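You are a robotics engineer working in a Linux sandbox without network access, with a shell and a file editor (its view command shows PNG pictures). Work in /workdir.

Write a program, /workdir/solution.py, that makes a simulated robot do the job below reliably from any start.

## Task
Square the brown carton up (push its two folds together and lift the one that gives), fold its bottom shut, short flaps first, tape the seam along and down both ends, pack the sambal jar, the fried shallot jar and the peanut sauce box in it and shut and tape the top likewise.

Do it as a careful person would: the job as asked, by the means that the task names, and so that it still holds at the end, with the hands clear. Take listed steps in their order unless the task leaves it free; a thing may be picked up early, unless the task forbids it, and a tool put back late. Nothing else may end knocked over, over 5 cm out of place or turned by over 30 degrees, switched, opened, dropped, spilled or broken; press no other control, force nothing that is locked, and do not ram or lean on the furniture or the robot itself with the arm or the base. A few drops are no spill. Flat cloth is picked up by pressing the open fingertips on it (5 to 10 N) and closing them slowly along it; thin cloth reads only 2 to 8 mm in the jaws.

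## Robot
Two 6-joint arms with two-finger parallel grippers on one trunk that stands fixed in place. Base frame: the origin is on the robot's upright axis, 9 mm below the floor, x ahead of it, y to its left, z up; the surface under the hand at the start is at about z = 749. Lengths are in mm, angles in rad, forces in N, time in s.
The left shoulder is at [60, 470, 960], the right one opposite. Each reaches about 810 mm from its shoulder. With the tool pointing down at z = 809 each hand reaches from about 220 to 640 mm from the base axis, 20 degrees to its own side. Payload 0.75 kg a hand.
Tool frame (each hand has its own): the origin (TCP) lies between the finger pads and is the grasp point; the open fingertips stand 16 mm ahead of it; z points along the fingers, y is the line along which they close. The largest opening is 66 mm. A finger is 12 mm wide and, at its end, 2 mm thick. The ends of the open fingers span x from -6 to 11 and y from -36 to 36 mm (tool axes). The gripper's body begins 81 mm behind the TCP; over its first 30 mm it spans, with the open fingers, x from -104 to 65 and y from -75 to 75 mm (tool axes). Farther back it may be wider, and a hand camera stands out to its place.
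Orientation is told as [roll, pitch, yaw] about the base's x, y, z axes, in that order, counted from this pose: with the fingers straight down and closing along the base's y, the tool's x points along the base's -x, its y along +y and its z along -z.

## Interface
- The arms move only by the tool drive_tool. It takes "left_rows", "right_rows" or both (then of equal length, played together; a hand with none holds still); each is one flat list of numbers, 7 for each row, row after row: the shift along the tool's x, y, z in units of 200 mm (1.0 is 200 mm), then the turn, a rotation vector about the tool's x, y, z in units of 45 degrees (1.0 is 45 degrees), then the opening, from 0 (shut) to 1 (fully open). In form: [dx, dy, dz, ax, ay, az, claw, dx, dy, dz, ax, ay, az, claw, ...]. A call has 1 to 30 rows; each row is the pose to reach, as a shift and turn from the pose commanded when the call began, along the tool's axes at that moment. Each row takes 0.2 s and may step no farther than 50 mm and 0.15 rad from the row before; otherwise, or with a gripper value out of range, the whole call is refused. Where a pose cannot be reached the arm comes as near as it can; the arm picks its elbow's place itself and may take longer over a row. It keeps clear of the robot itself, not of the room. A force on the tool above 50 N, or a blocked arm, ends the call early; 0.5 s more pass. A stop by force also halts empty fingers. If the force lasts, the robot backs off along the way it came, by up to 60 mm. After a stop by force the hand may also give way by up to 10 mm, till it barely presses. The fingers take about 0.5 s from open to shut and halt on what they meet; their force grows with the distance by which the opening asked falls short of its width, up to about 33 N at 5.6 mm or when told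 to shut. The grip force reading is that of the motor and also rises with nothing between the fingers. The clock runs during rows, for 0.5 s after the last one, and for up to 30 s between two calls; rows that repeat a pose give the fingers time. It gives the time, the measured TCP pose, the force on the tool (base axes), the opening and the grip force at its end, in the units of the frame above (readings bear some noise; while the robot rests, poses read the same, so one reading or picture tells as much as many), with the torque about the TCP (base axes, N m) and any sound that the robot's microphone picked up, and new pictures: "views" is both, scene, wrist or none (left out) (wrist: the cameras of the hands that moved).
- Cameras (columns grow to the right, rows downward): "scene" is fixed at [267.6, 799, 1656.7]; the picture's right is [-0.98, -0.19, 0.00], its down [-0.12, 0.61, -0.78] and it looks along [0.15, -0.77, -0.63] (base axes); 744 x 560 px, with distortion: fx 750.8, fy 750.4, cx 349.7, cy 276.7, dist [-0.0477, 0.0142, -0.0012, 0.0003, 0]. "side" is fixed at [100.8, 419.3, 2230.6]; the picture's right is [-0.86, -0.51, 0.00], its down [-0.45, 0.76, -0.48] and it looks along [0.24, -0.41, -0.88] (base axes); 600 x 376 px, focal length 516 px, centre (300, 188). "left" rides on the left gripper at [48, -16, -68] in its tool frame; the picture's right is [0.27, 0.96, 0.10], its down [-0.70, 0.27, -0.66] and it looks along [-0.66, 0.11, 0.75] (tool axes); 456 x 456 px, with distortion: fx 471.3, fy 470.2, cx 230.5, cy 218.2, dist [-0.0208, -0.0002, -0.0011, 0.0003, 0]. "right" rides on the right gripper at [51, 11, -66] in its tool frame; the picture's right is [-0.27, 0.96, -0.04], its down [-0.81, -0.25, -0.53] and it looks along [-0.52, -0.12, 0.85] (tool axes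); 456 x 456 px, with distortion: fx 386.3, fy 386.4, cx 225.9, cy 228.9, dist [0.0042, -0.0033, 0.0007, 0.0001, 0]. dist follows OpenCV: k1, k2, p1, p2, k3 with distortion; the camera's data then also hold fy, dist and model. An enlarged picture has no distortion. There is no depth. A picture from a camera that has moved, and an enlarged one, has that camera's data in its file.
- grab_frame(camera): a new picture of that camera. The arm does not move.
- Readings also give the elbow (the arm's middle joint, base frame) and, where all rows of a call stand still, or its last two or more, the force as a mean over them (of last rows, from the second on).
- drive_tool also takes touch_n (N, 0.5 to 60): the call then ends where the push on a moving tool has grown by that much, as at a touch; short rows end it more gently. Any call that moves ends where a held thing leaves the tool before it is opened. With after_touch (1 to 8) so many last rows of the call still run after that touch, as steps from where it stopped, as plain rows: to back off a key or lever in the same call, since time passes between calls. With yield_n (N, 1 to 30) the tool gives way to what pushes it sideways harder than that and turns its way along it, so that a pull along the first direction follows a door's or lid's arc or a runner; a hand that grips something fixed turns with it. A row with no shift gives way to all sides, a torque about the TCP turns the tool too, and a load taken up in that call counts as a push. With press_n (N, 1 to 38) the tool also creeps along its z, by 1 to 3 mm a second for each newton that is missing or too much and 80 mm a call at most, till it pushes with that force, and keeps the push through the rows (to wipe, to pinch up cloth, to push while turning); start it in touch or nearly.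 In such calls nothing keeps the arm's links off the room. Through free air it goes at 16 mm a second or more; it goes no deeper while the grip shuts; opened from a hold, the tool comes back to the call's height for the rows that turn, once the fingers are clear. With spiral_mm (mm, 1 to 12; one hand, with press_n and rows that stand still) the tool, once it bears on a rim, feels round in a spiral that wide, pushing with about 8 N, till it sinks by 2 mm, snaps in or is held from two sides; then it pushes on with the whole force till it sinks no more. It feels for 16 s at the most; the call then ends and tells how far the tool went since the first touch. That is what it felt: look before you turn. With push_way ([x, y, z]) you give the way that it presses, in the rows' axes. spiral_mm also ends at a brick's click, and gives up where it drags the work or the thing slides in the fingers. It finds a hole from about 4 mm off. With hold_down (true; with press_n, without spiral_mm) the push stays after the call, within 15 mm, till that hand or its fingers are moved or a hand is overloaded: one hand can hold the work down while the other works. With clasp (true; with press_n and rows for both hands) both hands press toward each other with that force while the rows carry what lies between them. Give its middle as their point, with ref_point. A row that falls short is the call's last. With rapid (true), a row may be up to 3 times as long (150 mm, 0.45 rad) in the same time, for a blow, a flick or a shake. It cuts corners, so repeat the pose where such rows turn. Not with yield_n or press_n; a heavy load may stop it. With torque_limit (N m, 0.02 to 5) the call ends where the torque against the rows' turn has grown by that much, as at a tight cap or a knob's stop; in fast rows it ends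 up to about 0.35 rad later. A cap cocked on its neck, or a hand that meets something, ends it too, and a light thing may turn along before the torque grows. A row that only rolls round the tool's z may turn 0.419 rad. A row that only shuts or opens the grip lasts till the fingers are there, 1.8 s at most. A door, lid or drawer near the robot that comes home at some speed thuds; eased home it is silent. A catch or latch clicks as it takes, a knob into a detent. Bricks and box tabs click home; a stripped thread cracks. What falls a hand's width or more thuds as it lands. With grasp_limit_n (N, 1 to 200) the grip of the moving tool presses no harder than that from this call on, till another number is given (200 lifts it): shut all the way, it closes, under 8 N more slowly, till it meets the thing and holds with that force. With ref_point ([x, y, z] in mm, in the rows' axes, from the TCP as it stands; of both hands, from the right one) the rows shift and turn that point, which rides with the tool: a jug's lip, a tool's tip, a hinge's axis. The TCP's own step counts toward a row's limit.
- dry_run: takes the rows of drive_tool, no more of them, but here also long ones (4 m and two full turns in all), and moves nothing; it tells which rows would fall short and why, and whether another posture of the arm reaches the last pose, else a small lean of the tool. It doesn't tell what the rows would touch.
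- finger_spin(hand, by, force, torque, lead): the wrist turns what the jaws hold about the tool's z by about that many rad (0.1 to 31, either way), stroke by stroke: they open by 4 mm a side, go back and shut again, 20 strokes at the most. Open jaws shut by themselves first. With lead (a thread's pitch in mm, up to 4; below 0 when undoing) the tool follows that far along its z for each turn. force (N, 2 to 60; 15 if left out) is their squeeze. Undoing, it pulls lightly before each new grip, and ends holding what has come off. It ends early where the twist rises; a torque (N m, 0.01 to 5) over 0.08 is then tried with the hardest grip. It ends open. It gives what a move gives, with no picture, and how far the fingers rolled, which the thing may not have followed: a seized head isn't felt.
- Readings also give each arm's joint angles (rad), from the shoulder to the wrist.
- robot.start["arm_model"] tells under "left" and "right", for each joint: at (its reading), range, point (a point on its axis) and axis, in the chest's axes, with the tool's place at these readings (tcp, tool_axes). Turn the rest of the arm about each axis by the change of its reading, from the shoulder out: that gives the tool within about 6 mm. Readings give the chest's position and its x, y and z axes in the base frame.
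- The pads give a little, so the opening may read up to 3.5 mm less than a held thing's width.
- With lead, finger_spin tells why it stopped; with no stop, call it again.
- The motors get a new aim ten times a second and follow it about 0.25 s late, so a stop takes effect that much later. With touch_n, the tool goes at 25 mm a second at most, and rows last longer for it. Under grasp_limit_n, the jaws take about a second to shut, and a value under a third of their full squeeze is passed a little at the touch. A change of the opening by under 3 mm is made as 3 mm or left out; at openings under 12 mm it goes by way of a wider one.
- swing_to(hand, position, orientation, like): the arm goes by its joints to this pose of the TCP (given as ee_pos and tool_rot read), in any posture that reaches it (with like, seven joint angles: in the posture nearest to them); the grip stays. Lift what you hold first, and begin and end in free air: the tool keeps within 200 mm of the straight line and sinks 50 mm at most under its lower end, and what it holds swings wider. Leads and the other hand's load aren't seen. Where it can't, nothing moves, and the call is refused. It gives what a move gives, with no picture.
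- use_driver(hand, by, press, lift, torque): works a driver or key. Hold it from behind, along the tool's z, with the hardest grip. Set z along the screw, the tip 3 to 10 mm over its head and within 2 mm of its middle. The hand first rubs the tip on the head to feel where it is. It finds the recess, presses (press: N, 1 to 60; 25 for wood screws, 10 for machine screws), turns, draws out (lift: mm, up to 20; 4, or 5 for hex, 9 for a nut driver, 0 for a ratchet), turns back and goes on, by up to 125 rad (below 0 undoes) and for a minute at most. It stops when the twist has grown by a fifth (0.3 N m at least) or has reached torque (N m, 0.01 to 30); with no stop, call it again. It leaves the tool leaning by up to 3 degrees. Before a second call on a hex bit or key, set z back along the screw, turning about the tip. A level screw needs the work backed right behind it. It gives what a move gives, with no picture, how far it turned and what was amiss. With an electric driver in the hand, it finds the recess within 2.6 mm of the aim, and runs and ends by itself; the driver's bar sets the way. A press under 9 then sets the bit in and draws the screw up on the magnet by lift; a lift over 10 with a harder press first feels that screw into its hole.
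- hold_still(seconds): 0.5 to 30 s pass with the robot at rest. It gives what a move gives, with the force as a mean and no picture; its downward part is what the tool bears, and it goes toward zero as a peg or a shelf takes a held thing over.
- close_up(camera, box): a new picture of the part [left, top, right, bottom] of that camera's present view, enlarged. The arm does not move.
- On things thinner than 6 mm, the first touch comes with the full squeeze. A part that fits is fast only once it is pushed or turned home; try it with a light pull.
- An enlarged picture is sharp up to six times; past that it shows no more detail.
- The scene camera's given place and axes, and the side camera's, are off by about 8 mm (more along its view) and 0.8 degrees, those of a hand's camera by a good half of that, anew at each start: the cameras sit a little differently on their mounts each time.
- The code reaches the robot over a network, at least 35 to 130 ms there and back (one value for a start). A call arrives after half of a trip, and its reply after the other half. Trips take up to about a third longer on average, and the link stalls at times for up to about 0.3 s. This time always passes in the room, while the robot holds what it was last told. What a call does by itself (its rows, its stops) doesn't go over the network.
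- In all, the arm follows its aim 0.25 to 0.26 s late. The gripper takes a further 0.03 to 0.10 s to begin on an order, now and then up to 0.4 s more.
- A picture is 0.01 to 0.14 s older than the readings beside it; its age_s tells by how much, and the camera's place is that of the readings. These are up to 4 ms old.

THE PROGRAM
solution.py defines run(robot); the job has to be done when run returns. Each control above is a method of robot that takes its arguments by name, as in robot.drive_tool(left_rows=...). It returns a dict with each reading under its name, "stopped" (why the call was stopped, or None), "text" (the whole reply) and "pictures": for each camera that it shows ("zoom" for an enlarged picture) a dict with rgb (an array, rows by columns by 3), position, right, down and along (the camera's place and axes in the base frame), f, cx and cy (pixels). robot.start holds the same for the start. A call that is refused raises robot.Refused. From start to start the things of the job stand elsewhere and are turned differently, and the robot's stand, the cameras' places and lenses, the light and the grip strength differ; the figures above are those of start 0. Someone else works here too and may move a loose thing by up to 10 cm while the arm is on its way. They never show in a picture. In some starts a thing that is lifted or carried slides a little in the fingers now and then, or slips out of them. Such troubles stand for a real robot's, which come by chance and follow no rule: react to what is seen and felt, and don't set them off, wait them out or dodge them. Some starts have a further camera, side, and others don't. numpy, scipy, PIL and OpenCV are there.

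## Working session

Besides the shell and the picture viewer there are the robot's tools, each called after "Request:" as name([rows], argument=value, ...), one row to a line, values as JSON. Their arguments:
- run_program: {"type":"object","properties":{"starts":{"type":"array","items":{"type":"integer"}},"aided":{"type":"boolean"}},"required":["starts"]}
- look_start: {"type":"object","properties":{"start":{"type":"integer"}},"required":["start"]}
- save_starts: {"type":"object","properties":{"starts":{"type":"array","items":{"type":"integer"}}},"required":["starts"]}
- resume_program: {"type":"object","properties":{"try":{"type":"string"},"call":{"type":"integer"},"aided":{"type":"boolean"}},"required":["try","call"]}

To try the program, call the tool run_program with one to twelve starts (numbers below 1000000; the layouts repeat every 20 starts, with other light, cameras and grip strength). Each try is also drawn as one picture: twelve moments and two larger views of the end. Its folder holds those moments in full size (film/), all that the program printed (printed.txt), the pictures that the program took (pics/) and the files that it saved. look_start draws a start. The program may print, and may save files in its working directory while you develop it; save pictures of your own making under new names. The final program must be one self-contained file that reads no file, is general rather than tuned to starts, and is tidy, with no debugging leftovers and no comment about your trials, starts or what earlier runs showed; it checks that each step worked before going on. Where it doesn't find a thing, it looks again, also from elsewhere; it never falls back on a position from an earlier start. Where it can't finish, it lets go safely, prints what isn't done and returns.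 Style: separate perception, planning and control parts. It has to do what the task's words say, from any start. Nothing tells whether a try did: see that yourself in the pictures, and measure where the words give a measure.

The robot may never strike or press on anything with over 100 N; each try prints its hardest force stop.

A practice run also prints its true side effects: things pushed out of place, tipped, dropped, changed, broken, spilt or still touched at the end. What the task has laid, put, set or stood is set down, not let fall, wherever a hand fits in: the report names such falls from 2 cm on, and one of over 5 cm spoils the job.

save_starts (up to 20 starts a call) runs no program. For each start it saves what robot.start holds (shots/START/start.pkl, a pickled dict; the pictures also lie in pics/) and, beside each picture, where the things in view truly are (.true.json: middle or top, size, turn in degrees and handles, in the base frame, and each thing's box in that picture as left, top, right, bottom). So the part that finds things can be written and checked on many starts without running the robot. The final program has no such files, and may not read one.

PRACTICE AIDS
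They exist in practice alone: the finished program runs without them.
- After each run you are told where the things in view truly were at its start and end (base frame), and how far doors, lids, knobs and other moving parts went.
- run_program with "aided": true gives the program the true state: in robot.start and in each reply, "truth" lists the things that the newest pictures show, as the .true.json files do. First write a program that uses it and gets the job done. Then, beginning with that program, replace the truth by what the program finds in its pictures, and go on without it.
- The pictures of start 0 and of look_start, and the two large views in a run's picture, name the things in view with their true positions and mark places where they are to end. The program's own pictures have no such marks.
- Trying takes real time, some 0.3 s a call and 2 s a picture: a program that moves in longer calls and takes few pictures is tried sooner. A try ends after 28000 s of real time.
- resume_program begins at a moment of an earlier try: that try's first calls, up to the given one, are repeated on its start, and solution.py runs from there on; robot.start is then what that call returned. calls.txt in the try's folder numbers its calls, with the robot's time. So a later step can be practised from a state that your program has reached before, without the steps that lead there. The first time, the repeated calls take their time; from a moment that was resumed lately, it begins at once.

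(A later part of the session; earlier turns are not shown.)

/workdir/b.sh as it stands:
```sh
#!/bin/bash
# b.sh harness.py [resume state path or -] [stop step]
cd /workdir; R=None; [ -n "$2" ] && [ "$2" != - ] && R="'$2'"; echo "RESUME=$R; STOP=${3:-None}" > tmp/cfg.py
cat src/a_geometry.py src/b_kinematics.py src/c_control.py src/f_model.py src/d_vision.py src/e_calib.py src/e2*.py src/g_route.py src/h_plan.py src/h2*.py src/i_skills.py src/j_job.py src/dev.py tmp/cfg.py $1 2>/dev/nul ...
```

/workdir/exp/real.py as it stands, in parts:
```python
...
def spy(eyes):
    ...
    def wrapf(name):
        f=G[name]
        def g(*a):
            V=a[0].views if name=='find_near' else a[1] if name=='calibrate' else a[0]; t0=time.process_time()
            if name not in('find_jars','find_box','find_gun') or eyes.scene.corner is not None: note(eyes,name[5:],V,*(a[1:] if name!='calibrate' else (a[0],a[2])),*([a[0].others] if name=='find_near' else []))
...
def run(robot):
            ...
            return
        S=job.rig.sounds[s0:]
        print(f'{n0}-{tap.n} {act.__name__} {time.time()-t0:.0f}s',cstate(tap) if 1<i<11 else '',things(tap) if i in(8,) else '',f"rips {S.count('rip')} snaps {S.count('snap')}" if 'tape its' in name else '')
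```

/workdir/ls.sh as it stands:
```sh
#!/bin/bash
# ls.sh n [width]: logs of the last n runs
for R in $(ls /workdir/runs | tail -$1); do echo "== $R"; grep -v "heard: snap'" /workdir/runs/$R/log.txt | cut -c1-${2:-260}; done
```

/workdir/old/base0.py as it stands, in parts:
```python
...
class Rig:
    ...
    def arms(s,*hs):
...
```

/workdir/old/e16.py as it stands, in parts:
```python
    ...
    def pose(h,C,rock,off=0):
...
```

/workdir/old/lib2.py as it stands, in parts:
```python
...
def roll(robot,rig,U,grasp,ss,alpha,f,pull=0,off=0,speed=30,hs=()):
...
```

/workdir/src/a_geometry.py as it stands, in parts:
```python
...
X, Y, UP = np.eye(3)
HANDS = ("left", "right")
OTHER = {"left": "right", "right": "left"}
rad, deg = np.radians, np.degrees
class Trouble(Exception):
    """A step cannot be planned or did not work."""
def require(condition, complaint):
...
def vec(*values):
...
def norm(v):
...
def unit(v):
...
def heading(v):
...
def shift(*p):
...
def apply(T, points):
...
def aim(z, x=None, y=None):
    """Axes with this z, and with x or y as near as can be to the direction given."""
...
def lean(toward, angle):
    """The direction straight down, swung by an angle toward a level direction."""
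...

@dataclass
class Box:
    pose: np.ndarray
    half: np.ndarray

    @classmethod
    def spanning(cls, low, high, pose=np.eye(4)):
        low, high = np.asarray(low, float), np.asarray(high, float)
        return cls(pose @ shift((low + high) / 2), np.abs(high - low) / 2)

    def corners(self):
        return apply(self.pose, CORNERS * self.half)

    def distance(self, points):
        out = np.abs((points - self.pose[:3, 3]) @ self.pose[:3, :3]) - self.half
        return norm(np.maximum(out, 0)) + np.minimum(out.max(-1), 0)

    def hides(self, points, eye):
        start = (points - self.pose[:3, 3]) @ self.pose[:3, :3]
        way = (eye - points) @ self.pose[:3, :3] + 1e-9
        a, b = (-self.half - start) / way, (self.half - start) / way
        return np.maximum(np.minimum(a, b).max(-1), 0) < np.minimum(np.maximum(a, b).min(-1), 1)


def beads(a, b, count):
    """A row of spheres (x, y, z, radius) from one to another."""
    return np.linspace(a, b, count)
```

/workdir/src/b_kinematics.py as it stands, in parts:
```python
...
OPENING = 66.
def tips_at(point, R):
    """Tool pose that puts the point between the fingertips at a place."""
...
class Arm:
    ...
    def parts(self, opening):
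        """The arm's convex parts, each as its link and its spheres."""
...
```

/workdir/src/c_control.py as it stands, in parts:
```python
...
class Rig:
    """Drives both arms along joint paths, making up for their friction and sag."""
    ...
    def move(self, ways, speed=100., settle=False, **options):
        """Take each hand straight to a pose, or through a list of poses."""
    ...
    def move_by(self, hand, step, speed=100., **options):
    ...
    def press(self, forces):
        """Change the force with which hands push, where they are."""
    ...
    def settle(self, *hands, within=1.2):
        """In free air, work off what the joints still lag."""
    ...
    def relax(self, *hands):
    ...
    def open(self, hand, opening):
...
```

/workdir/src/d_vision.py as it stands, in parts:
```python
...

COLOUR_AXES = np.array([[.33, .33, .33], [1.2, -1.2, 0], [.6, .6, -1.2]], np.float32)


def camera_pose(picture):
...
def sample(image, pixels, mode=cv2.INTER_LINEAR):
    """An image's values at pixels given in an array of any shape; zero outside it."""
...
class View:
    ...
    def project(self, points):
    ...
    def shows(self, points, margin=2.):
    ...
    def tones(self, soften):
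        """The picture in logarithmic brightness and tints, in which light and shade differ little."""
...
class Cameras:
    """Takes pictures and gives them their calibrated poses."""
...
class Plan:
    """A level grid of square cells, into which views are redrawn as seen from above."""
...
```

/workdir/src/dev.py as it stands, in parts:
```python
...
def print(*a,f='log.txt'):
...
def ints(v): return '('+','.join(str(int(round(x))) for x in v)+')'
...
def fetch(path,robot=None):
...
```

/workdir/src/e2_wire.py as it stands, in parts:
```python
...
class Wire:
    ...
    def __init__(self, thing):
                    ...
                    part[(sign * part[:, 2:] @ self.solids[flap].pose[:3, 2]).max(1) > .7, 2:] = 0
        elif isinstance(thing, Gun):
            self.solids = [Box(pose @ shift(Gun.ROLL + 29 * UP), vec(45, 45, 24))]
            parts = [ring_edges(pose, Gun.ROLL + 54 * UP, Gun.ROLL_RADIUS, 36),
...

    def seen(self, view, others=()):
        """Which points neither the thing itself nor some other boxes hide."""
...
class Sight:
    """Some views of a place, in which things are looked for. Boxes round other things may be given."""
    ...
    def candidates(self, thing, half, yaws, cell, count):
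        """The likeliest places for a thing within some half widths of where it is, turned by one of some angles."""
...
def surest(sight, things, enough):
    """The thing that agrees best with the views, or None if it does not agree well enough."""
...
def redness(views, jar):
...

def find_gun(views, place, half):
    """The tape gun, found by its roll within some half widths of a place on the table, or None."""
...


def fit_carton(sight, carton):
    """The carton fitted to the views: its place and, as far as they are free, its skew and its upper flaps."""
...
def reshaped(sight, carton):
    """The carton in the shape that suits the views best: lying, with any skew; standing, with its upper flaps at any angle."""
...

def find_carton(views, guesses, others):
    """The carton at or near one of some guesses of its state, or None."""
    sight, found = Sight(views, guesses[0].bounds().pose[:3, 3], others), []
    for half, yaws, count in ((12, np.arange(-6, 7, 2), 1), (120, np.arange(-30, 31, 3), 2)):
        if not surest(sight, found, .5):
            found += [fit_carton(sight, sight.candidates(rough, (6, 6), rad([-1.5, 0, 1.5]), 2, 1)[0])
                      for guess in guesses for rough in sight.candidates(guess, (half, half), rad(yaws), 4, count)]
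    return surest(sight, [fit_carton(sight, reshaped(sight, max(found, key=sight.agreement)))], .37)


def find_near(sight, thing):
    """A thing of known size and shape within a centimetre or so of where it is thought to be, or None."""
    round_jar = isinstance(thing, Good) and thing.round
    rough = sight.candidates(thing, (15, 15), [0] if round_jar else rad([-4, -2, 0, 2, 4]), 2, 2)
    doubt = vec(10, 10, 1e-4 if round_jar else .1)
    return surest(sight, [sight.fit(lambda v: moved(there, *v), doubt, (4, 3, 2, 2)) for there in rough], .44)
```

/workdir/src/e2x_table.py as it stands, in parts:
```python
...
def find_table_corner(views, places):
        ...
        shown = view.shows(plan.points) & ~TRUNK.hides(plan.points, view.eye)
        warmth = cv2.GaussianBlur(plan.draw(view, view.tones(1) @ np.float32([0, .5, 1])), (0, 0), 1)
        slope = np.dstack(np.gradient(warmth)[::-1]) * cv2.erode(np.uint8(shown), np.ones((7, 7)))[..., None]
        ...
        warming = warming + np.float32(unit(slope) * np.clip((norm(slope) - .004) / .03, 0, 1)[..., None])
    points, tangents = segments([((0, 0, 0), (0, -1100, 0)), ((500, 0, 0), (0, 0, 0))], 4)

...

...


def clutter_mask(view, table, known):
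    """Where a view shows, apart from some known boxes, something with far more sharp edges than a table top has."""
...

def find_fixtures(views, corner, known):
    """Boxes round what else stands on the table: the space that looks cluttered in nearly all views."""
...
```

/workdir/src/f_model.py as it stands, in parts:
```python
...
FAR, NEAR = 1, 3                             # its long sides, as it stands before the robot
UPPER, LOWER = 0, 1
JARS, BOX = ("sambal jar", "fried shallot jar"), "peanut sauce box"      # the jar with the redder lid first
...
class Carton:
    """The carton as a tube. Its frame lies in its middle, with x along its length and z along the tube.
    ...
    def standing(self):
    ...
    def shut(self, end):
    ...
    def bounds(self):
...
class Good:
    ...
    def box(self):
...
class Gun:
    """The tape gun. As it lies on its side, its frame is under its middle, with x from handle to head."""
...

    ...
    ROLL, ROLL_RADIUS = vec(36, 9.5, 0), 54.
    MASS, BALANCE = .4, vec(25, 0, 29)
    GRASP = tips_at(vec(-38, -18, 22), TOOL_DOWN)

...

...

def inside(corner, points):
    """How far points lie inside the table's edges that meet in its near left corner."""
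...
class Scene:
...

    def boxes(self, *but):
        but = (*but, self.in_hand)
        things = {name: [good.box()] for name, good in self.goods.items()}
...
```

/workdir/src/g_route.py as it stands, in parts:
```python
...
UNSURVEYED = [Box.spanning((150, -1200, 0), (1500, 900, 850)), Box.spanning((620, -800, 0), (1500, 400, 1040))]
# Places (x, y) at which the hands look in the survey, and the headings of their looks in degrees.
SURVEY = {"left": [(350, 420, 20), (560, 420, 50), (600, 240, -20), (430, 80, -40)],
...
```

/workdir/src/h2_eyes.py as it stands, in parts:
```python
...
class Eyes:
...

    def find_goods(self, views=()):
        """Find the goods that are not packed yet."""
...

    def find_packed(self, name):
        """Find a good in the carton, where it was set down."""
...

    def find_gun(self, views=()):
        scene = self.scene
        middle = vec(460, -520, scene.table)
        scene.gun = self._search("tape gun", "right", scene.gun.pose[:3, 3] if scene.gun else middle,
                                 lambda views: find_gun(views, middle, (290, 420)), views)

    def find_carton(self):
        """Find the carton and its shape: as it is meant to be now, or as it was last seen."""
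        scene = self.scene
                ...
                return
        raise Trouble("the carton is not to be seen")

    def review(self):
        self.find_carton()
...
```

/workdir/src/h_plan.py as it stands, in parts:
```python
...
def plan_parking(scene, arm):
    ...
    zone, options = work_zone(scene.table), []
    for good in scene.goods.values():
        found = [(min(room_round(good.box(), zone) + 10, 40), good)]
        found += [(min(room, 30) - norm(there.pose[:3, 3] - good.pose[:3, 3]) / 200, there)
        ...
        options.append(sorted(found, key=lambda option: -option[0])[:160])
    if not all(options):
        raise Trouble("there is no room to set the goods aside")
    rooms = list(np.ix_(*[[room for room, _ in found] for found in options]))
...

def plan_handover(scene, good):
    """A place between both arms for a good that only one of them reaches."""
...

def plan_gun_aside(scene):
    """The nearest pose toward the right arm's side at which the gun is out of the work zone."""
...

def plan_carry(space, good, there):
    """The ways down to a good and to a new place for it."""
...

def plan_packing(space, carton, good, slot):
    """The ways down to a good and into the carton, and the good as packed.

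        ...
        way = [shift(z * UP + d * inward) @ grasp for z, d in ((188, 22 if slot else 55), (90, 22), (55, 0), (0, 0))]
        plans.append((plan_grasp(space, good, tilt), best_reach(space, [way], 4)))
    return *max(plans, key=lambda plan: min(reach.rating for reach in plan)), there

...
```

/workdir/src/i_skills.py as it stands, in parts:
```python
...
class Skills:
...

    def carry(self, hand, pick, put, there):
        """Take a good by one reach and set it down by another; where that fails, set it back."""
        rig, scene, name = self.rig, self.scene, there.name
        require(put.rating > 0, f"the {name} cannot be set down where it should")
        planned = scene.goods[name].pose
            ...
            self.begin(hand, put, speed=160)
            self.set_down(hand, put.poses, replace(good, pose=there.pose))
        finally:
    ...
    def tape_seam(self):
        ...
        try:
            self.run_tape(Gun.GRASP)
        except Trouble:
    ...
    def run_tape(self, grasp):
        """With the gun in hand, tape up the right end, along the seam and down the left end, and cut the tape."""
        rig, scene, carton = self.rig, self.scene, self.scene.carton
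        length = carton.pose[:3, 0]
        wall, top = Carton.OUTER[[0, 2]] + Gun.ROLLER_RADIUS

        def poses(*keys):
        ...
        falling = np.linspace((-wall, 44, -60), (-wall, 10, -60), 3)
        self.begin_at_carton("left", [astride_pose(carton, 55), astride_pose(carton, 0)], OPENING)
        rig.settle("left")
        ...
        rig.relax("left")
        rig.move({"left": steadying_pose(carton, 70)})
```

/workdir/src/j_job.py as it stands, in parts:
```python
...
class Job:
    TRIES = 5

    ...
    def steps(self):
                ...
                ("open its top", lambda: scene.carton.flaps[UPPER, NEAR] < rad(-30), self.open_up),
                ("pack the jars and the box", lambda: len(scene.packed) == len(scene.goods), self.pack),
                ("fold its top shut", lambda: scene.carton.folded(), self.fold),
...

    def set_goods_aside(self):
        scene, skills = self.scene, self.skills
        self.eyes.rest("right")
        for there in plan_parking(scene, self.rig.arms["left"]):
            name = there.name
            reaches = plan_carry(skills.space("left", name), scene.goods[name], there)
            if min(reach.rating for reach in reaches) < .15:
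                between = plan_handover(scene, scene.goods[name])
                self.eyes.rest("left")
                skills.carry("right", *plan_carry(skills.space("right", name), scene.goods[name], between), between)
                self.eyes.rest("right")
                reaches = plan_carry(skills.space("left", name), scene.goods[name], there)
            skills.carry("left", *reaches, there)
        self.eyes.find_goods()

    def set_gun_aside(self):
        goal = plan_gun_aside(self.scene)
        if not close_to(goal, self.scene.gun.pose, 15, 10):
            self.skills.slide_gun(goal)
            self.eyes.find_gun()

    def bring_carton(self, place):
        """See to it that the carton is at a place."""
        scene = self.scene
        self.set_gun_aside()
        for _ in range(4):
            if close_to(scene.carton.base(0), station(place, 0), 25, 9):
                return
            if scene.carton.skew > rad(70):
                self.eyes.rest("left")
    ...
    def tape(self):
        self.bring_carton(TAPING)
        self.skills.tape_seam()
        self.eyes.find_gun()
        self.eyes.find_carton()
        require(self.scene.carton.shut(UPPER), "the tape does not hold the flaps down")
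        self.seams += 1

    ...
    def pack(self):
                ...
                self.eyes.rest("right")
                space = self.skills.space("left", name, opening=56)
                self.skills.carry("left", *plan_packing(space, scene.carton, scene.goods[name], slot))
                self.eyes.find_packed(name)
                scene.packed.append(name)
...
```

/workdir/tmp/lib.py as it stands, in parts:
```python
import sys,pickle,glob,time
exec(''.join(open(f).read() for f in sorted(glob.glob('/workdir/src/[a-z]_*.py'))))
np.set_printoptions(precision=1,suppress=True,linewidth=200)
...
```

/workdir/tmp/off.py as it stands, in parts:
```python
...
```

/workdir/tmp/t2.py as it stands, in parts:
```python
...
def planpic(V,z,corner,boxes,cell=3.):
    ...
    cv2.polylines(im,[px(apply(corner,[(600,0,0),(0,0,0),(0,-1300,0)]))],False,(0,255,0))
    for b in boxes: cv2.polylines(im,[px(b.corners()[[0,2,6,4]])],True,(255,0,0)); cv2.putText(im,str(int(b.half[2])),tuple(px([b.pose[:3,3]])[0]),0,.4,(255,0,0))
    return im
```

View /workdir/tmp/v.png

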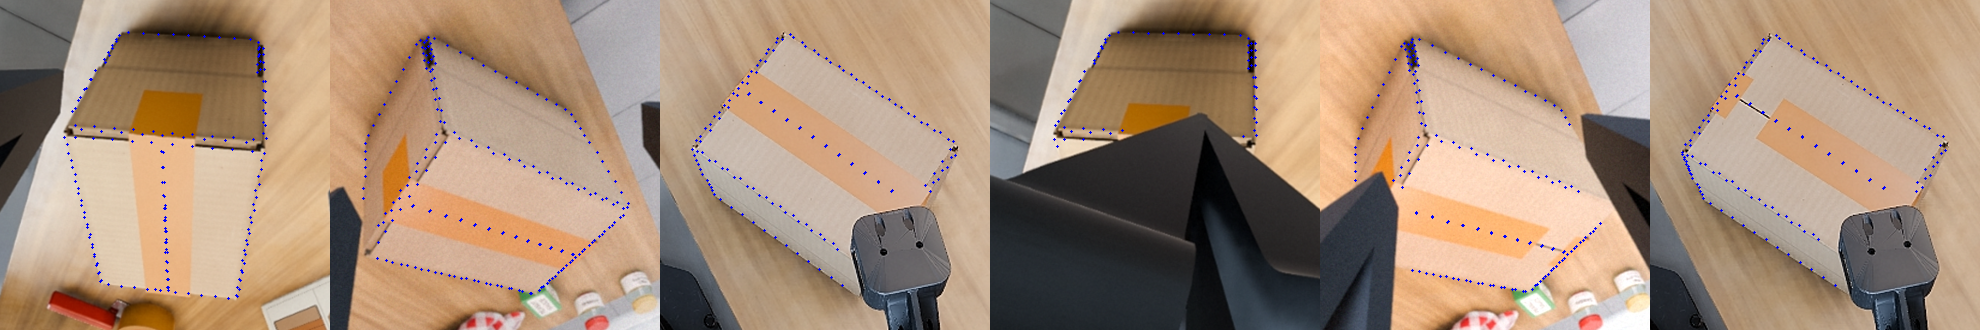

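```bash
cd /workdir && cat > tmp/ed.py <<'E'
def sub(p,a,b,n=1):
    p='/workdir/src/'+p+'.py' if '/' not in p else p; s=open(p).read(); assert s.count(a)>=1,(p,a); open(p,'w').write(s.replace(a,b) if n==0 else s.replace(a,b,n))
def cut(p,a,b,new):
    p='/workdir/src/'+p+'.py'; s=open(p).read(); i=s.index(a); j=s.index(b,i) if b else len(s); open(p,'w').write(s[:i]+new+s[j:])
E
python3 - <<'E'
exec(open('/workdir/tmp/ed.py').read())
sub('e2x_table','((500, 0, 0), (0, 0, 0))','((300, 0, 0), (0, 0, 0))')
sub('e2_wire','''        elif isinstance(thing, Gun):
''','''            for flap in (4 + FAR, 4 + NEAR) if thing.shut(UPPER) else ():  # the tape's edges show instead of the seam
                tip = self.solids[flap].pose[:3, 2]
                parts[flap][(parts[flap][:, 2:] @ tip).max(1) > .7, 0] -= Gun.TAPE / 2 * tip
        elif isinstance(thing, Gun):
''')
sub('f_model','    MASS, BALANCE','    TAPE = 48.                       # its width\n    MASS, BALANCE')
cut('e2_wire','def find_carton','def find_near','''def find_carton(views, guesses, others):
    """The carton at or near one of some guesses of its state, or None."""
    sight = Sight(views, guesses[0].bounds().pose[:3, 3], others)

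    def search(shapes, half, yaws, count):
        return [fit_carton(sight, sight.candidates(rough, (6, 6), rad([-1.5, 0, 1.5]), 2, 1)[0])
                for shape in shapes for rough in sight.candidates(shape, (half, half), rad(yaws), 4, count)]

    found = search(guesses, 12, np.arange(-6, 7, 2), 1)
    if not surest(sight, found, .5):
        skewed = [] if guesses[-1].standing() else [replace(guesses[-1], skew=skew) for skew in rad(np.arange(-15, 80, 15))]
        found += search(guesses + skewed, 120, np.arange(-30, 31, 3), 2)
    return surest(sight, [fit_carton(sight, reshaped(sight, max(found, key=sight.agreement)))], .37)


def tape_contrast(views, carton):
    """Along the upper seam and down both ends, how much warmer the tape's way looks than the board beside it."""
    x, _, z = Carton.OUTER
    places = [(vec(along_seam, 0, z), UP) for along_seam in range(-90, 91, 20)]
    places += [(vec(end * x, 0, height), end * X) for end in (-1, 1) for height in (40, 24, 8)]
    points, normals = np.swapaxes(places, 0, 1)
    points, contrast = apply(carton.pose, points + np.multiply.outer([[-12, 12], [-42, 42]], Y)[:, :, None]), 0
    for view in views:
        tape, board = sample(view.tones(2) @ WARMTH, view.project(points)).mean(1)
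        facing = (unit(view.eye - points[0, 0]) * (normals @ carton.pose[:3, :3].T)).sum(1) > .2
        contrast = np.maximum(contrast, (tape - board) * (facing & view.shows(points).all((0, 1))))
    return contrast


''')
sub('d_vision','np.float32)\n','np.float32)\nWARMTH = np.float32([0, .5, 1])              # red against blue, from those axes\n')
sub('e2x_table','np.float32([0, .5, 1])','WARMTH')
sub('h2_eyes','''as it is meant to be now, or as it was last seen."""''','''as it is meant to be now, or as it was last seen. Gives the views of it."""''')
sub('h2_eyes','''                return
        raise Trouble("the carton is not to be seen")
''','''                return views
        raise Trouble("the carton is not to be seen")
''')
sub('j_job','''        self.skills.tape_seam()
        self.eyes.find_gun()
        self.eyes.find_carton()
        require(self.scene.carton.shut(UPPER), "the tape does not hold the flaps down")
''','''        heard_whole = self.skills.tape_seam()
        self.eyes.find_gun()
        views = self.eyes.find_carton()
        require(self.scene.carton.shut(UPPER), "the tape does not hold the flaps down")
        require(heard_whole or tape_contrast(views, self.scene.carton).min() > .05, "the tape has a gap")
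''')
sub('i_skills','            self.run_tape(Gun.GRASP)','            return self.run_tape(Gun.GRASP)')
sub('i_skills','''and cut the tape."""
''','''and cut the tape.

        Tells whether one whole strip was heard to come off the roll.
        """
''')
sub('i_skills','''        self.begin_at_carton("left", [astride_pose(carton, 55)''','''        rig.sounds = ""
        self.begin_at_carton("left", [astride_pose(carton, 55)''')
sub('i_skills','''        rig.move({"left": steadying_pose(carton, 70)})
''','''        rig.move({"left": steadying_pose(carton, 70)})
        return rig.sounds.count("rip") >= len([*rising, *seam, *falling]) and not cuts
''')
sub('/workdir/exp/real.py','S=job.rig.sounds[s0:]','S=job.rig.sounds')
E
./b.sh exp/real.py; cat >> tmp/t4.py <<'E'
np.set_printoptions(precision=2)
for f in('052*/see329','051*/see325','053*/see595'):
    d=fetch(glob.glob('/workdir/runs/'+f+'*')[0]); print(tape_contrast(d['views'],tcart(d)))
E
python3 tmp/t4.py | sed -n '4p;6,13p'
```

```text
052*/see329 ('(0.6,-1.0,-0.2)', 0, '(-2,-5,-3,0)', np.float64(0.57)) 3s
051*/see171 ('(0.2,-0.7,-0.0)', 0, '(0,0,0,0)', np.float64(0.71)) 7s
051*/see138 ('(-0.4,1.4,0.1)', 0, '(1,2,-1,-2)', np.float64(0.69)) 7s
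051*/see138 ('(-0.2,1.7,-0.0)', 0, '(0,0,0,0)', np.float64(0.71)) 7s
053*/see595 ('(0.8,-0.2,-0.1)', 0, '(0,0,0,0)', np.float64(0.61)) 3s
051*/see241 ('(0.1,-1.1,-0.2)', 0, '(-15,0,0,0)', np.float64(0.59)) 3s
[0.46 0.49 0.51 0.52 0.52 0.53 0.5  0.49 0.42 0.32 1.74 1.76 1.74 1.15 1.3  1.35]
[0.48 0.01 0.3  0.45 0.47 0.46 0.47 0.43 0.   0.   0.   1.8  0.51 0.   0.   0.  ]
[0.49 0.53 0.54 0.56 0.56 0.54 0.49 0.45 0.37 0.37 1.64 1.59 1.53 1.2  1.39 1.3 ]
```

Request:
run_program(starts=[9], aided=true)

```text
start 9: the program ran to its end; ended at 356 s after 208 calls; force stops 0; side effects: none; picture: runs/055_start9/film.png
truly, at the start (base frame, mm): sambal jar middle [460.0, -77.0, 779.0], turned -101.0 degrees; brown carton inside top [418.0, -255.0, 814.0], turned -107.0 degrees; fried shallot jar middle [497.0, 16.0, 779.0], turned -116.0 degrees; peanut sauce box middle [620.0, -63.0, 759.0], turned -11.0 degrees; brown carton back bottom flap middle [337.0, -377.0, 751.0], turned to 0.0 degrees (shut 90.0, open 0.0); brown carton left bottom flap middle [391.0, -215.0, 748.0], turned to 0.0 degrees (shut 90.0, open 0.0); brown carton right bottom flap middle [332.0, -407.0, 744.0], turned to -0.0 degrees (shut 90.0, open 0.0); brown carton back wall middle [417.0, -401.0, 751.0], turned to 178.0 degrees (shut 90.0, open 0.0); brown carton front bottom flap middle [378.0, -243.0, 742.0], turned to 0.0 degrees (shut 90.0, open 0.0); brown carton right wall middle [408.0, -430.0, 744.0], turned to 2.0 degrees (shut 90.0, open 0.0); brown carton left wall middle [467.0, -238.0, 748.0], turned to 2.0 degrees (shut 90.0, open 0.0); brown carton back top flap middle [498.0, -426.0, 751.0], turned to 0.0 degrees (shut 90.0, open 0.0); brown carton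 right top flap middle [485.0, -453.0, 744.0], turned to -0.0 degrees (shut 90.0, open 0.0); brown carton front top flap middle [538.0, -292.0, 742.0], turned to 0.0 degrees (shut 90.0, open 0.0); brown carton left top flap middle [543.0, -262.0, 748.0], turned to 0.0 degrees (shut 90.0, open 0.0)
truly, at the end (base frame, mm): brown carton middle [458.0, -267.0, 742.0], turned -107.0 degrees; sambal jar middle [567.0, 257.0, 779.0], turned -156.0 degrees; brown carton inside top [418.0, -255.0, 814.0], turned -107.0 degrees; fried shallot jar middle [519.0, 230.0, 779.0], turned -96.0 degrees; peanut sauce box middle [620.0, -63.0, 759.0], turned -11.0 degrees; red tape gun middle [444.0, -707.0, 769.0], turned 54.0 degrees
truly, parts that move: brown carton back bottom flap turns from 90 (shut) to 0 (open) degrees: 0 at the start, 0 to 0 on the way, 0 at the end; brown carton left bottom flap turns from 90 (shut) to 0 (open) degrees: 0 at the start, 0 to 0 on the way, 0 at the end; brown carton right bottom flap turns from 90 (shut) to 0 (open) degrees: -0 at the start, -0 to -0 on the way, -0 at the end; brown carton back wall turns from 90 (shut) to 0 (open) degrees: 178 at the start, 178 to 178 on the way, 178 at the end; brown carton front bottom flap turns from 90 (shut) to 0 (open) degrees: 0 at the start, 0 to 0 on the way, 0 at the end; brown carton right wall turns from 90 (shut) to 0 (open) degrees: 2 at the start, 2 to 2 on the way, 2 at the end; brown carton left wall turns from 90 (shut) to 0 (open) degrees: 2 at the start, 2 to 2 on the way, 2 at the end; brown carton back top flap turns from 90 (shut) to 0 (open) degrees: 0 at the start, 0 to 0 on the way, 0 at the end
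```

```bash
cd /workdir && ./ls.sh 1 330; cut -c1-150 runs/055_start9/see.txt | head -30
```

```text
== 055_start9
calibrated 18 18 (5,2,-1)
0-59 survey 116s   
  !! 84 ['stopped in row 6 (left hand): the held thing left the tool; the commanded pose is now the measured one']
  @84 [('carry', 2083), ('move', 528), ('play', 511)] C(458,-267,814) y-107 t90 s88 f(0,0,0,0)
Trying to set the goods aside: stopped in row 6 (left hand): the held thing left the tool; the commanded pose is now the measured one
  @127 [('carry', 2073), ('require', 28)] C(458,-267,814) y-107 t90 s88 f(0,0,0,0)
Trying to set the goods aside: the peanut sauce box cannot be set down where it should
  @148 [('carry', 2073), ('require', 28)] C(458,-267,814) y-107 t90 s88 f(0,0,0,0)
Trying to set the goods aside: the peanut sauce box cannot be set down where it should
  @168 [('carry', 2073), ('require', 28)] C(458,-267,814) y-107 t90 s88 f(0,0,0,0)
Trying to set the goods aside: the peanut sauce box cannot be set down where it should
  @188 [('carry', 2073), ('require', 28)] C(458,-267,814) y-107 t90 s88 f(0,0,0,0)
Trying to set the goods aside: the peanut sauce box cannot be set down where it should
59-206 set the goods aside FAILED Trouble('5 tries to set the goods aside failed') [('require', 28)] C(458,-267,814) y-107 t90 s88 f(0,0,0,0)
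  [59] find_jars cillllrrr ndar 0.00 ['(-1,-1)', '(-2,0)'] 4s
  [59] find_box cillllrrr ndar 0.87 ['(-3,1)'] 1s
  [59] find_gun cillllrrr ndar 0.89 ['(2,0)'] 1s
  [62] find_near l Good 0.81 ['(-1,-2)'] 0s
  [81] find_near l Good 0.82 ['(-1,-2)'] 0s
  [94] find_carton lrci list 0.64 ['e(0,0,0) y0 s-0 f(0,0,0,0)'] 3s
  [98] find_jars li ndar 0.64 ['(-2,0)', '(-4,-1)'] 1s
  [102] find_box lci ndar 0.89 ['(-1,0)'] 0s
  [106] find_gun rci ndar 0.88 ['(1,0)'] 0s
  [113] find_near l Good 0.76 ['(-3,2)'] 0s
  [135] find_carton lrci list 0.67 ['e(1,4,0) y0 s-0 f(0,0,0,0)'] 3s
  [138] find_jars li ndar 0.67 ['(-4,0)', '(-3,0)'] 1s
  [142] find_box lci ndar 0.89 ['(-1,0)'] 0s
  [146] find_gun rci ndar 0.88 ['(2,0)'] 0s
  [155] find_carton lrci list 0.66 ['e(1,4,0) y0 s-0 f(0,0,0,0)'] 3s
  [158] find_jars li ndar 0.66 ['(-3,0)', '(-3,0)'] 1s
  [162] find_box lci ndar 0.89 ['(-1,0)'] 0s
  [166] find_gun rci ndar 0.87 ['(2,0)'] 0s
  [175] find_carton lrci list 0.66 ['e(0,3,0) y0 s-0 f(0,0,0,0)'] 3s
  [178] find_jars li ndar 0.66 ['(-4,-1)', '(-3,0)'] 1s
  [182] find_box lci ndar 0.90 ['(-2,1)'] 0s
  [186] find_gun rci ndar 0.88 ['(1,0)'] 0s
  [195] find_carton lrci list 0.67 ['e(0,3,0) y0 s-0 f(0,0,0,0)'] 3s
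  [198] find_jars li ndar 0.67 ['(-3,0)', '(-3,0)'] 1s
  [202] find_box lci ndar 0.89 ['(-1,0)'] 0s
  [206] find_gun rci ndar 0.87 ['(1,0)'] 0s
```

```bash
cd /workdir && cat > tmp/t6.py <<'E'
exec(open('/workdir/tmp/t2.py').read())
job=load('055_start9/fail.pkl'); sc=job.scene; sk=job.skills
d=fetch(glob.glob('/workdir/runs/055_start9/see*fixtures.pkl')[0]); im=planpic(d['views'][:9],sc.table,sc.corner,sc.fixtures,2.)
P=plan_parking(sc,job.rig.arms['left']); print([(p.name,ints(p.pose[:3,3]),deg(heading(p.pose[:,0]))) for p in P])
g=sc.goods[BOX]; t0=time.time(); b=plan_handover(sc,g); print(ints(b.pose[:3,3]),deg(heading(b.pose[:,0])),time.time()-t0)
for h in HANDS:
    for x in (g,b,P[-1]): print(h,[round(plan_grasp(sk.space(h,BOX),x,rad(t),x is g).rating,2) for t in(0,20,40,55)],time.time()-t0)
cv2.imwrite('/workdir/tmp/v.png',im)
E
python3 tmp/t6.py | sed 's/np.float64//g'
```

```text
[('peanut sauce box', '(440,280,739)', (0.0))]
(410,20,739) 90.0 0.10208868980407715
left [-inf, -inf, -inf, -inf] 0.1073446273803711
left [(0.61), 1, 1, (0.86)] 0.14327526092529297
left [1, (0.97), 1, (0.6)] 0.19073700904846191
right [-inf, -inf, -inf, -inf] 0.19716167449951172
right [-inf, (0.9), 1, 1] 0.22458553314208984
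right [-inf, -inf, -inf, -inf] 0.2290353775024414
```

View /workdir/tmp/v.png

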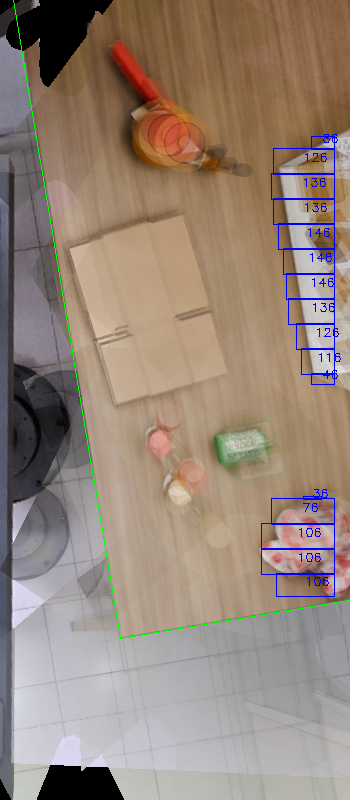

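```bash
cd /workdir && python3 - <<'E'
exec(open('/workdir/tmp/ed.py').read())
cut('e2x_table','def find_fixtures',None,'''def accord(views, points):
    """For the cells of a level grid, how alike the views look round them; they do where a surface is."""
    total, energy = 0, 0
    for view in views:
        image = sample(view.colour[..., 0], view.project(points))
        detail = np.tanh((image - cv2.GaussianBlur(image, (0, 0), 2.5)) / 20) * view.shows(points, 8)
        total, energy = total + detail, energy + detail ** 2
    return cv2.GaussianBlur(total ** 2 - energy, (0, 0), 4) / (cv2.GaussianBlur(energy, (0, 0), 4) + .2)


def find_fixtures(views, corner, known):
    """Boxes round what else stands on the table: it looks cluttered in nearly all views, and is as high as they accord."""
    table = corner[2, 3]
    points, heights = Plan(vec(520, -150, table), (300, 800), 5.).points, np.arange(10, 290, 10)
    cluttered, clear = 0, 0
    for view in views:
        looks, shown = sample(clutter_mask(view, table, known), view.project(points), cv2.INTER_NEAREST), view.shows(points)
        cluttered, clear = cluttered + (shown & (looks == 1)), clear + (shown & (looks == 0))
    foot = np.uint8((cluttered >= 2) & (cluttered > 2 * clear) & (inside(corner, points) > 20))
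    foot = cv2.morphologyEx(foot, cv2.MORPH_OPEN, np.ones((7, 7))) > 0
    tops = heights[np.argmax([accord(views, points + height * UP) for height in heights], 0)]
    boxes = []
    for rows in np.split(np.arange(len(foot)), len(foot) // 10):
        if foot[rows].any():
            cells, top = points[rows][foot[rows]], np.percentile(tops[rows][foot[rows]], 80)
            boxes.append(Box.spanning(cells.min(0) - 3, cells.max(0) + (3, 3, 1.2 * top + 15)))
    return boxes
''')
cut('h_plan','def plan_handover','def plan_gun_aside','''def handover_spots(scene, good):
    """The best places between both arms for a good that only one of them reaches."""
    found = sorted(spots(scene, good, [], range(330, 540, 24), range(-60, 130, 24)),
                   key=lambda spot: norm(spot[1].pose[:2, 3] - (400, 20)) / 10 - min(spot[0], 40))
    return [there for room, there in found[:6] if room > 5]


''')
sub('h_plan','    for good in scene.goods.values():\n        found = [(min(room_round','    for good in scene.loose_goods():\n        found = [(min(room_round')
sub('h_plan','''    if not all(options):
        raise Trouble("there is no room to set the goods aside")''','''    require(all(options), "there is no room to set the goods aside")''')
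sub('f_model','    def boxes(self, *but):\n','''    def loose_goods(self):
        return [good for name, good in self.goods.items() if name not in self.packed]

    def boxes(self, *but):
''')
cut('h_plan','def plan_carry','def plan_packing','''@dataclass
class Carry:
    """The ways of a hand down to a good and to a new place for it, and the good as it is to stand there."""
    hand: str
    pick: Reach
    put: Reach
    there: Good

    @property
    def rating(self):
        return min(self.pick.rating, self.put.rating)


def plan_carry(space, good, there):
    plans = {tilt: Carry(space.arm.hand, plan_grasp(space, good, tilt), plan_grasp(space, there, tilt, look=False), there)
             for tilt in rad([0, 20, 40, 55])}
    return plans[max(plans, key=lambda tilt: plans[tilt].rating * (1 - tilt / 2))]


def plan_pull(scene, spaces, good):
    """A hand, its reach and the outcome for drawing a far box nearer under the fingertips; lengthwise, so that it does not tip."""
    plans, top = [], apply(good.pose, good.size[2] * UP)
    for step in (along(angle) for angle in rad(np.arange(105, 256, 15))):
        places = [replace(good, pose=shift(distance * step) @ good.pose) for distance in (35, 70, 110)]
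        room = min(room_round(place.box(), scene.boxes("table", good.name)) for place in places)
        for (hand, space), tilt in itertools.product(spaces.items(), rad([35, 48, 60])):
            R = aim(lean(top - space.arm.shoulder, tilt), x=-UP)
            touch = tips_at(top - 6 * R[:, 0], R)
            reach = best_reach(space, [[shift(50 * UP) @ touch, touch, shift(110 * step) @ touch]], 15)
            worth = min(reach.rating, .4, room / 30) * (abs(step @ good.pose[:3, 0]) - step[0])
            plans.append((worth, hand, reach, places[-1]))
    return max(plans, key=lambda plan: plan[0])[1:]


''')
sub('h_plan','''    """The ways down to a good and into the carton, and the good as packed.''','''    """How the left hand carries a good into the carton.''')
sub('h_plan','''        plans.append((plan_grasp(space, good, tilt), best_reach(space, [way], 4)))
    return *max(plans, key=lambda plan: min(reach.rating for reach in plan)), there''','''        plans.append(Carry("left", plan_grasp(space, good, tilt), best_reach(space, [way], 4), there))
    return max(plans, key=lambda plan: plan.rating)''')
sub('i_skills','''    def carry(self, hand, pick, put, there):''','''    def pull_box(self):
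        """Draw the box, which neither hand can grasp where it is, nearer."""
        rig, scene = self.rig, self.scene
        hand, reach, there = plan_pull(scene, {h: self.space(h, BOX) for h in HANDS}, scene.goods[BOX])
        self.eyes.rest(OTHER[hand])
        self.begin(hand, reach, OPENING)
        rig.settle(hand)
        self.eyes.check_good(BOX, hand)
        rig.move({hand: reach.poses[1]}, 40, opening=24)
        rig.press({hand: -7 * UP})
        rig.move({hand: reach.poses[2]}, 50)
        rig.relax(hand)
        scene.goods[BOX] = there
        rig.move_by(hand, 60 * UP)

    def carry(self, plan):''')
sub('i_skills','''        rig, scene, name = self.rig, self.scene, there.name
''','''        rig, scene, name = self.rig, self.scene, plan.there.name
        hand, pick, put = plan.hand, plan.pick, plan.put
''')
sub('i_skills','replace(good, pose=there.pose))','replace(good, pose=plan.there.pose))')
cut('j_job','    def set_goods_aside','    def set_gun_aside','''    def set_goods_aside(self):
        """Move the goods out of the work zone and to the left hand, which packs them."""
        scene, skills = self.scene, self.skills
        self.eyes.rest("right")
        for there in plan_parking(scene, self.rig.arms["left"]):
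            plan = plan_carry(skills.space("left", there.name), scene.goods[there.name], there)
            for _ in range(2):
                if plan.rating < .12:
                    self.bring_nearer(there.name)
                    plan = plan_carry(skills.space("left", there.name), scene.goods[there.name], there)
            skills.carry(plan)
        self.eyes.find_goods()

    def bring_nearer(self, name):
        """Bring a good that the left hand cannot grasp toward it."""
        good, space = self.scene.goods[name], self.skills.space("right", name)
        plans = (plan_carry(space, good, there) for there in handover_spots(self.scene, good))
        plan = next((plan for plan in plans if plan.rating > .12), None)
        self.eyes.rest("left")
        if plan:
            self.skills.carry(plan)
            self.eyes.rest("right")
        else:
            require(name == BOX, f"neither hand reaches the {name}")
            self.skills.pull_box()
            self.eyes.rest("right")
            self.eyes.find_box()

''')
sub('j_job','''                space = self.skills.space("left", name, opening=56)
                self.skills.carry("left", *plan_packing(space, scene.carton, scene.goods[name], slot))
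''','''                plan = plan_packing(self.skills.space("left", name, opening=56), scene.carton, scene.goods[name], slot)
                if plan.pick.rating < .05:
                    self.set_goods_aside()
                    return
                self.skills.carry(plan)
''')
sub('j_job','lambda: len(scene.packed) == len(scene.goods)','lambda: not scene.loose_goods()')
sub('j_job','TRIES = 5','TRIES = 6')
cut('h2_eyes','    def find_goods','    def find_packed','''    def _last_place(self, names):
        known = [self.scene.goods[name].pose[:3, 3] for name in names if name in self.scene.goods]
        return np.mean(known, 0) if known else vec(*GOODS_AREA[0], self.scene.table)

    def find_goods(self, views=()):
        """Find the goods that are not packed yet."""
        jars = [name for name in JARS if name not in self.scene.packed]
        if jars:
            self.find_jars(jars, views)
        if BOX not in self.scene.packed:
            self.find_box(views)

    def find_jars(self, names, views):
        scene = self.scene

        def find(views):
            jars = [jar for jar in find_jars(views, vec(*GOODS_AREA[0], scene.table), GOODS_AREA[1])
                    if scene.carton.bounds().distance(jar.box().pose[:3, 3]) > 0]
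            return sorted(jars[:len(names)], key=lambda jar: -redness(views, jar)) if len(jars) >= len(names) else None

        for name, jar in zip(names, self._search(" or the ".join(names), "left", self._last_place(names), find, views)):
            scene.goods[name] = replace(jar, name=name)

    def find_box(self, views=()):
        find = functools.partial(find_box, place=vec(*GOODS_AREA[0], self.scene.table), half=GOODS_AREA[1])
        self.scene.goods[BOX] = self._search(BOX, "left", self._last_place([BOX]), find, views)

''')
cut('h2_eyes','    def find_gun','    def find_carton','''    def find_gun(self, views=()):
        scene, middle = self.scene, vec(*GUN_AREA[0], self.scene.table)
        find = functools.partial(find_gun, place=middle, half=GUN_AREA[1])
        scene.gun = self._search("tape gun", "right", scene.gun.pose[:3, 3] if scene.gun else middle, find, views)

''')
sub('g_route','# Places (x, y) at which','''# The parts of the table (middle, half widths) in which things are looked for.
GOODS_AREA, GUN_AREA = ((470, 120), (290, 420)), ((460, -520), (290, 420))
# Places (x, y) at which''')
sub('/workdir/exp/real.py','        def g(*a):\n','        def g(*a,**k):\n            a=(*a,*k.values())\n')
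E
./b.sh exp/real.py; cat > tmp/mock.py <<'E'
"""offline dry run with a perfect robot and a world that follows the plans: python3 tmp/mock.py RUN/stateN.pkl ..."""
exec(open('/workdir/tmp/t2.py').read()); os.chdir('/tmp/mock')
Rig.joints=lambda s,h: s.drives[h].goal
Rig.opening=lambda s,h: s.drives[h].claw*66 or s.w.get(h,0)
def _grip(s,h,force=200): s.drives[h].claw=0; s.w[h]=21 if force==200 else 44; return s.w[h]
def _open(s,h,o): s.drives[h].claw=o/66; s.w[h]=0
Rig.grip=_grip; Rig.open=_open; Rig.w={}
Rig.lag=lambda s,h: vec(0,0,4*('depth' in sys._getframe(1).f_locals))
class R:
    Refused=KeyError
    def __getattr__(s,n): return lambda **k: dict(stopped=None,text='',heard='rip')
Eyes._confirm=lambda s,n,t,v:t
for n in('find_box','find_jars','find_gun','find_packed','find_carton'): setattr(Eyes,n,lambda *a:None)
Eyes._overview=lambda *a:[]; Cameras.take=lambda *a:None
def mock(job,a=0,b=None):
    for name,done,act in job.steps()[a:b]:
        try:
            for k in range(4):
                if not done(): act()
            assert done()
        except Exception as e: return f'FAIL {name} {e!r} {[(f.name,f.lineno) for f in traceback.extract_tb(e.__traceback__)[1:]]}'
    return 'ok'
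if __name__=='__main__':
  for path in sys.argv[1:]:
    job,i,n,T=fetch('/workdir/runs/'+path,R()); t0=time.time(); print(path,mock(job,i),round(time.time()-t0))
E
python3 tmp/mock.py 055_start9/fail.pkl; cat > tmp/t6.py <<'E'
exec(open('/workdir/tmp/t2.py').read()); ims=[]
for p in sorted(glob.glob('/workdir/runs/'+sys.argv[1]+'*/see*fixtures.pkl')):
    d=fetch(p); sc=d['scene']; t0=time.time(); V=[v for v in d['views'] if v.camera not in sys.argv]; F=find_fixtures(V,*d['more']); ims.append(planpic(V[:9],sc.table,sc.corner,F)); print(round(time.time()-t0),end=' ')
sheet(ims,min(len(ims),7))
E
sed -i 's/str(int(b.half\[2\]))/str(int(2*b.half[2]))/' tmp/t2.py; python3 - <<'E'
import sys; sys.argv=['','055']; exec(open('/workdir/tmp/t6.py').read()); print([int(2*b.half[2]) for b in F])
E
```

```text
055_start9/fail.pkl ok 14
3 [210, 198, 126, 126, 126, 126, 126, 126, 102, 54, 54, 78, 78, 66, 42]
```

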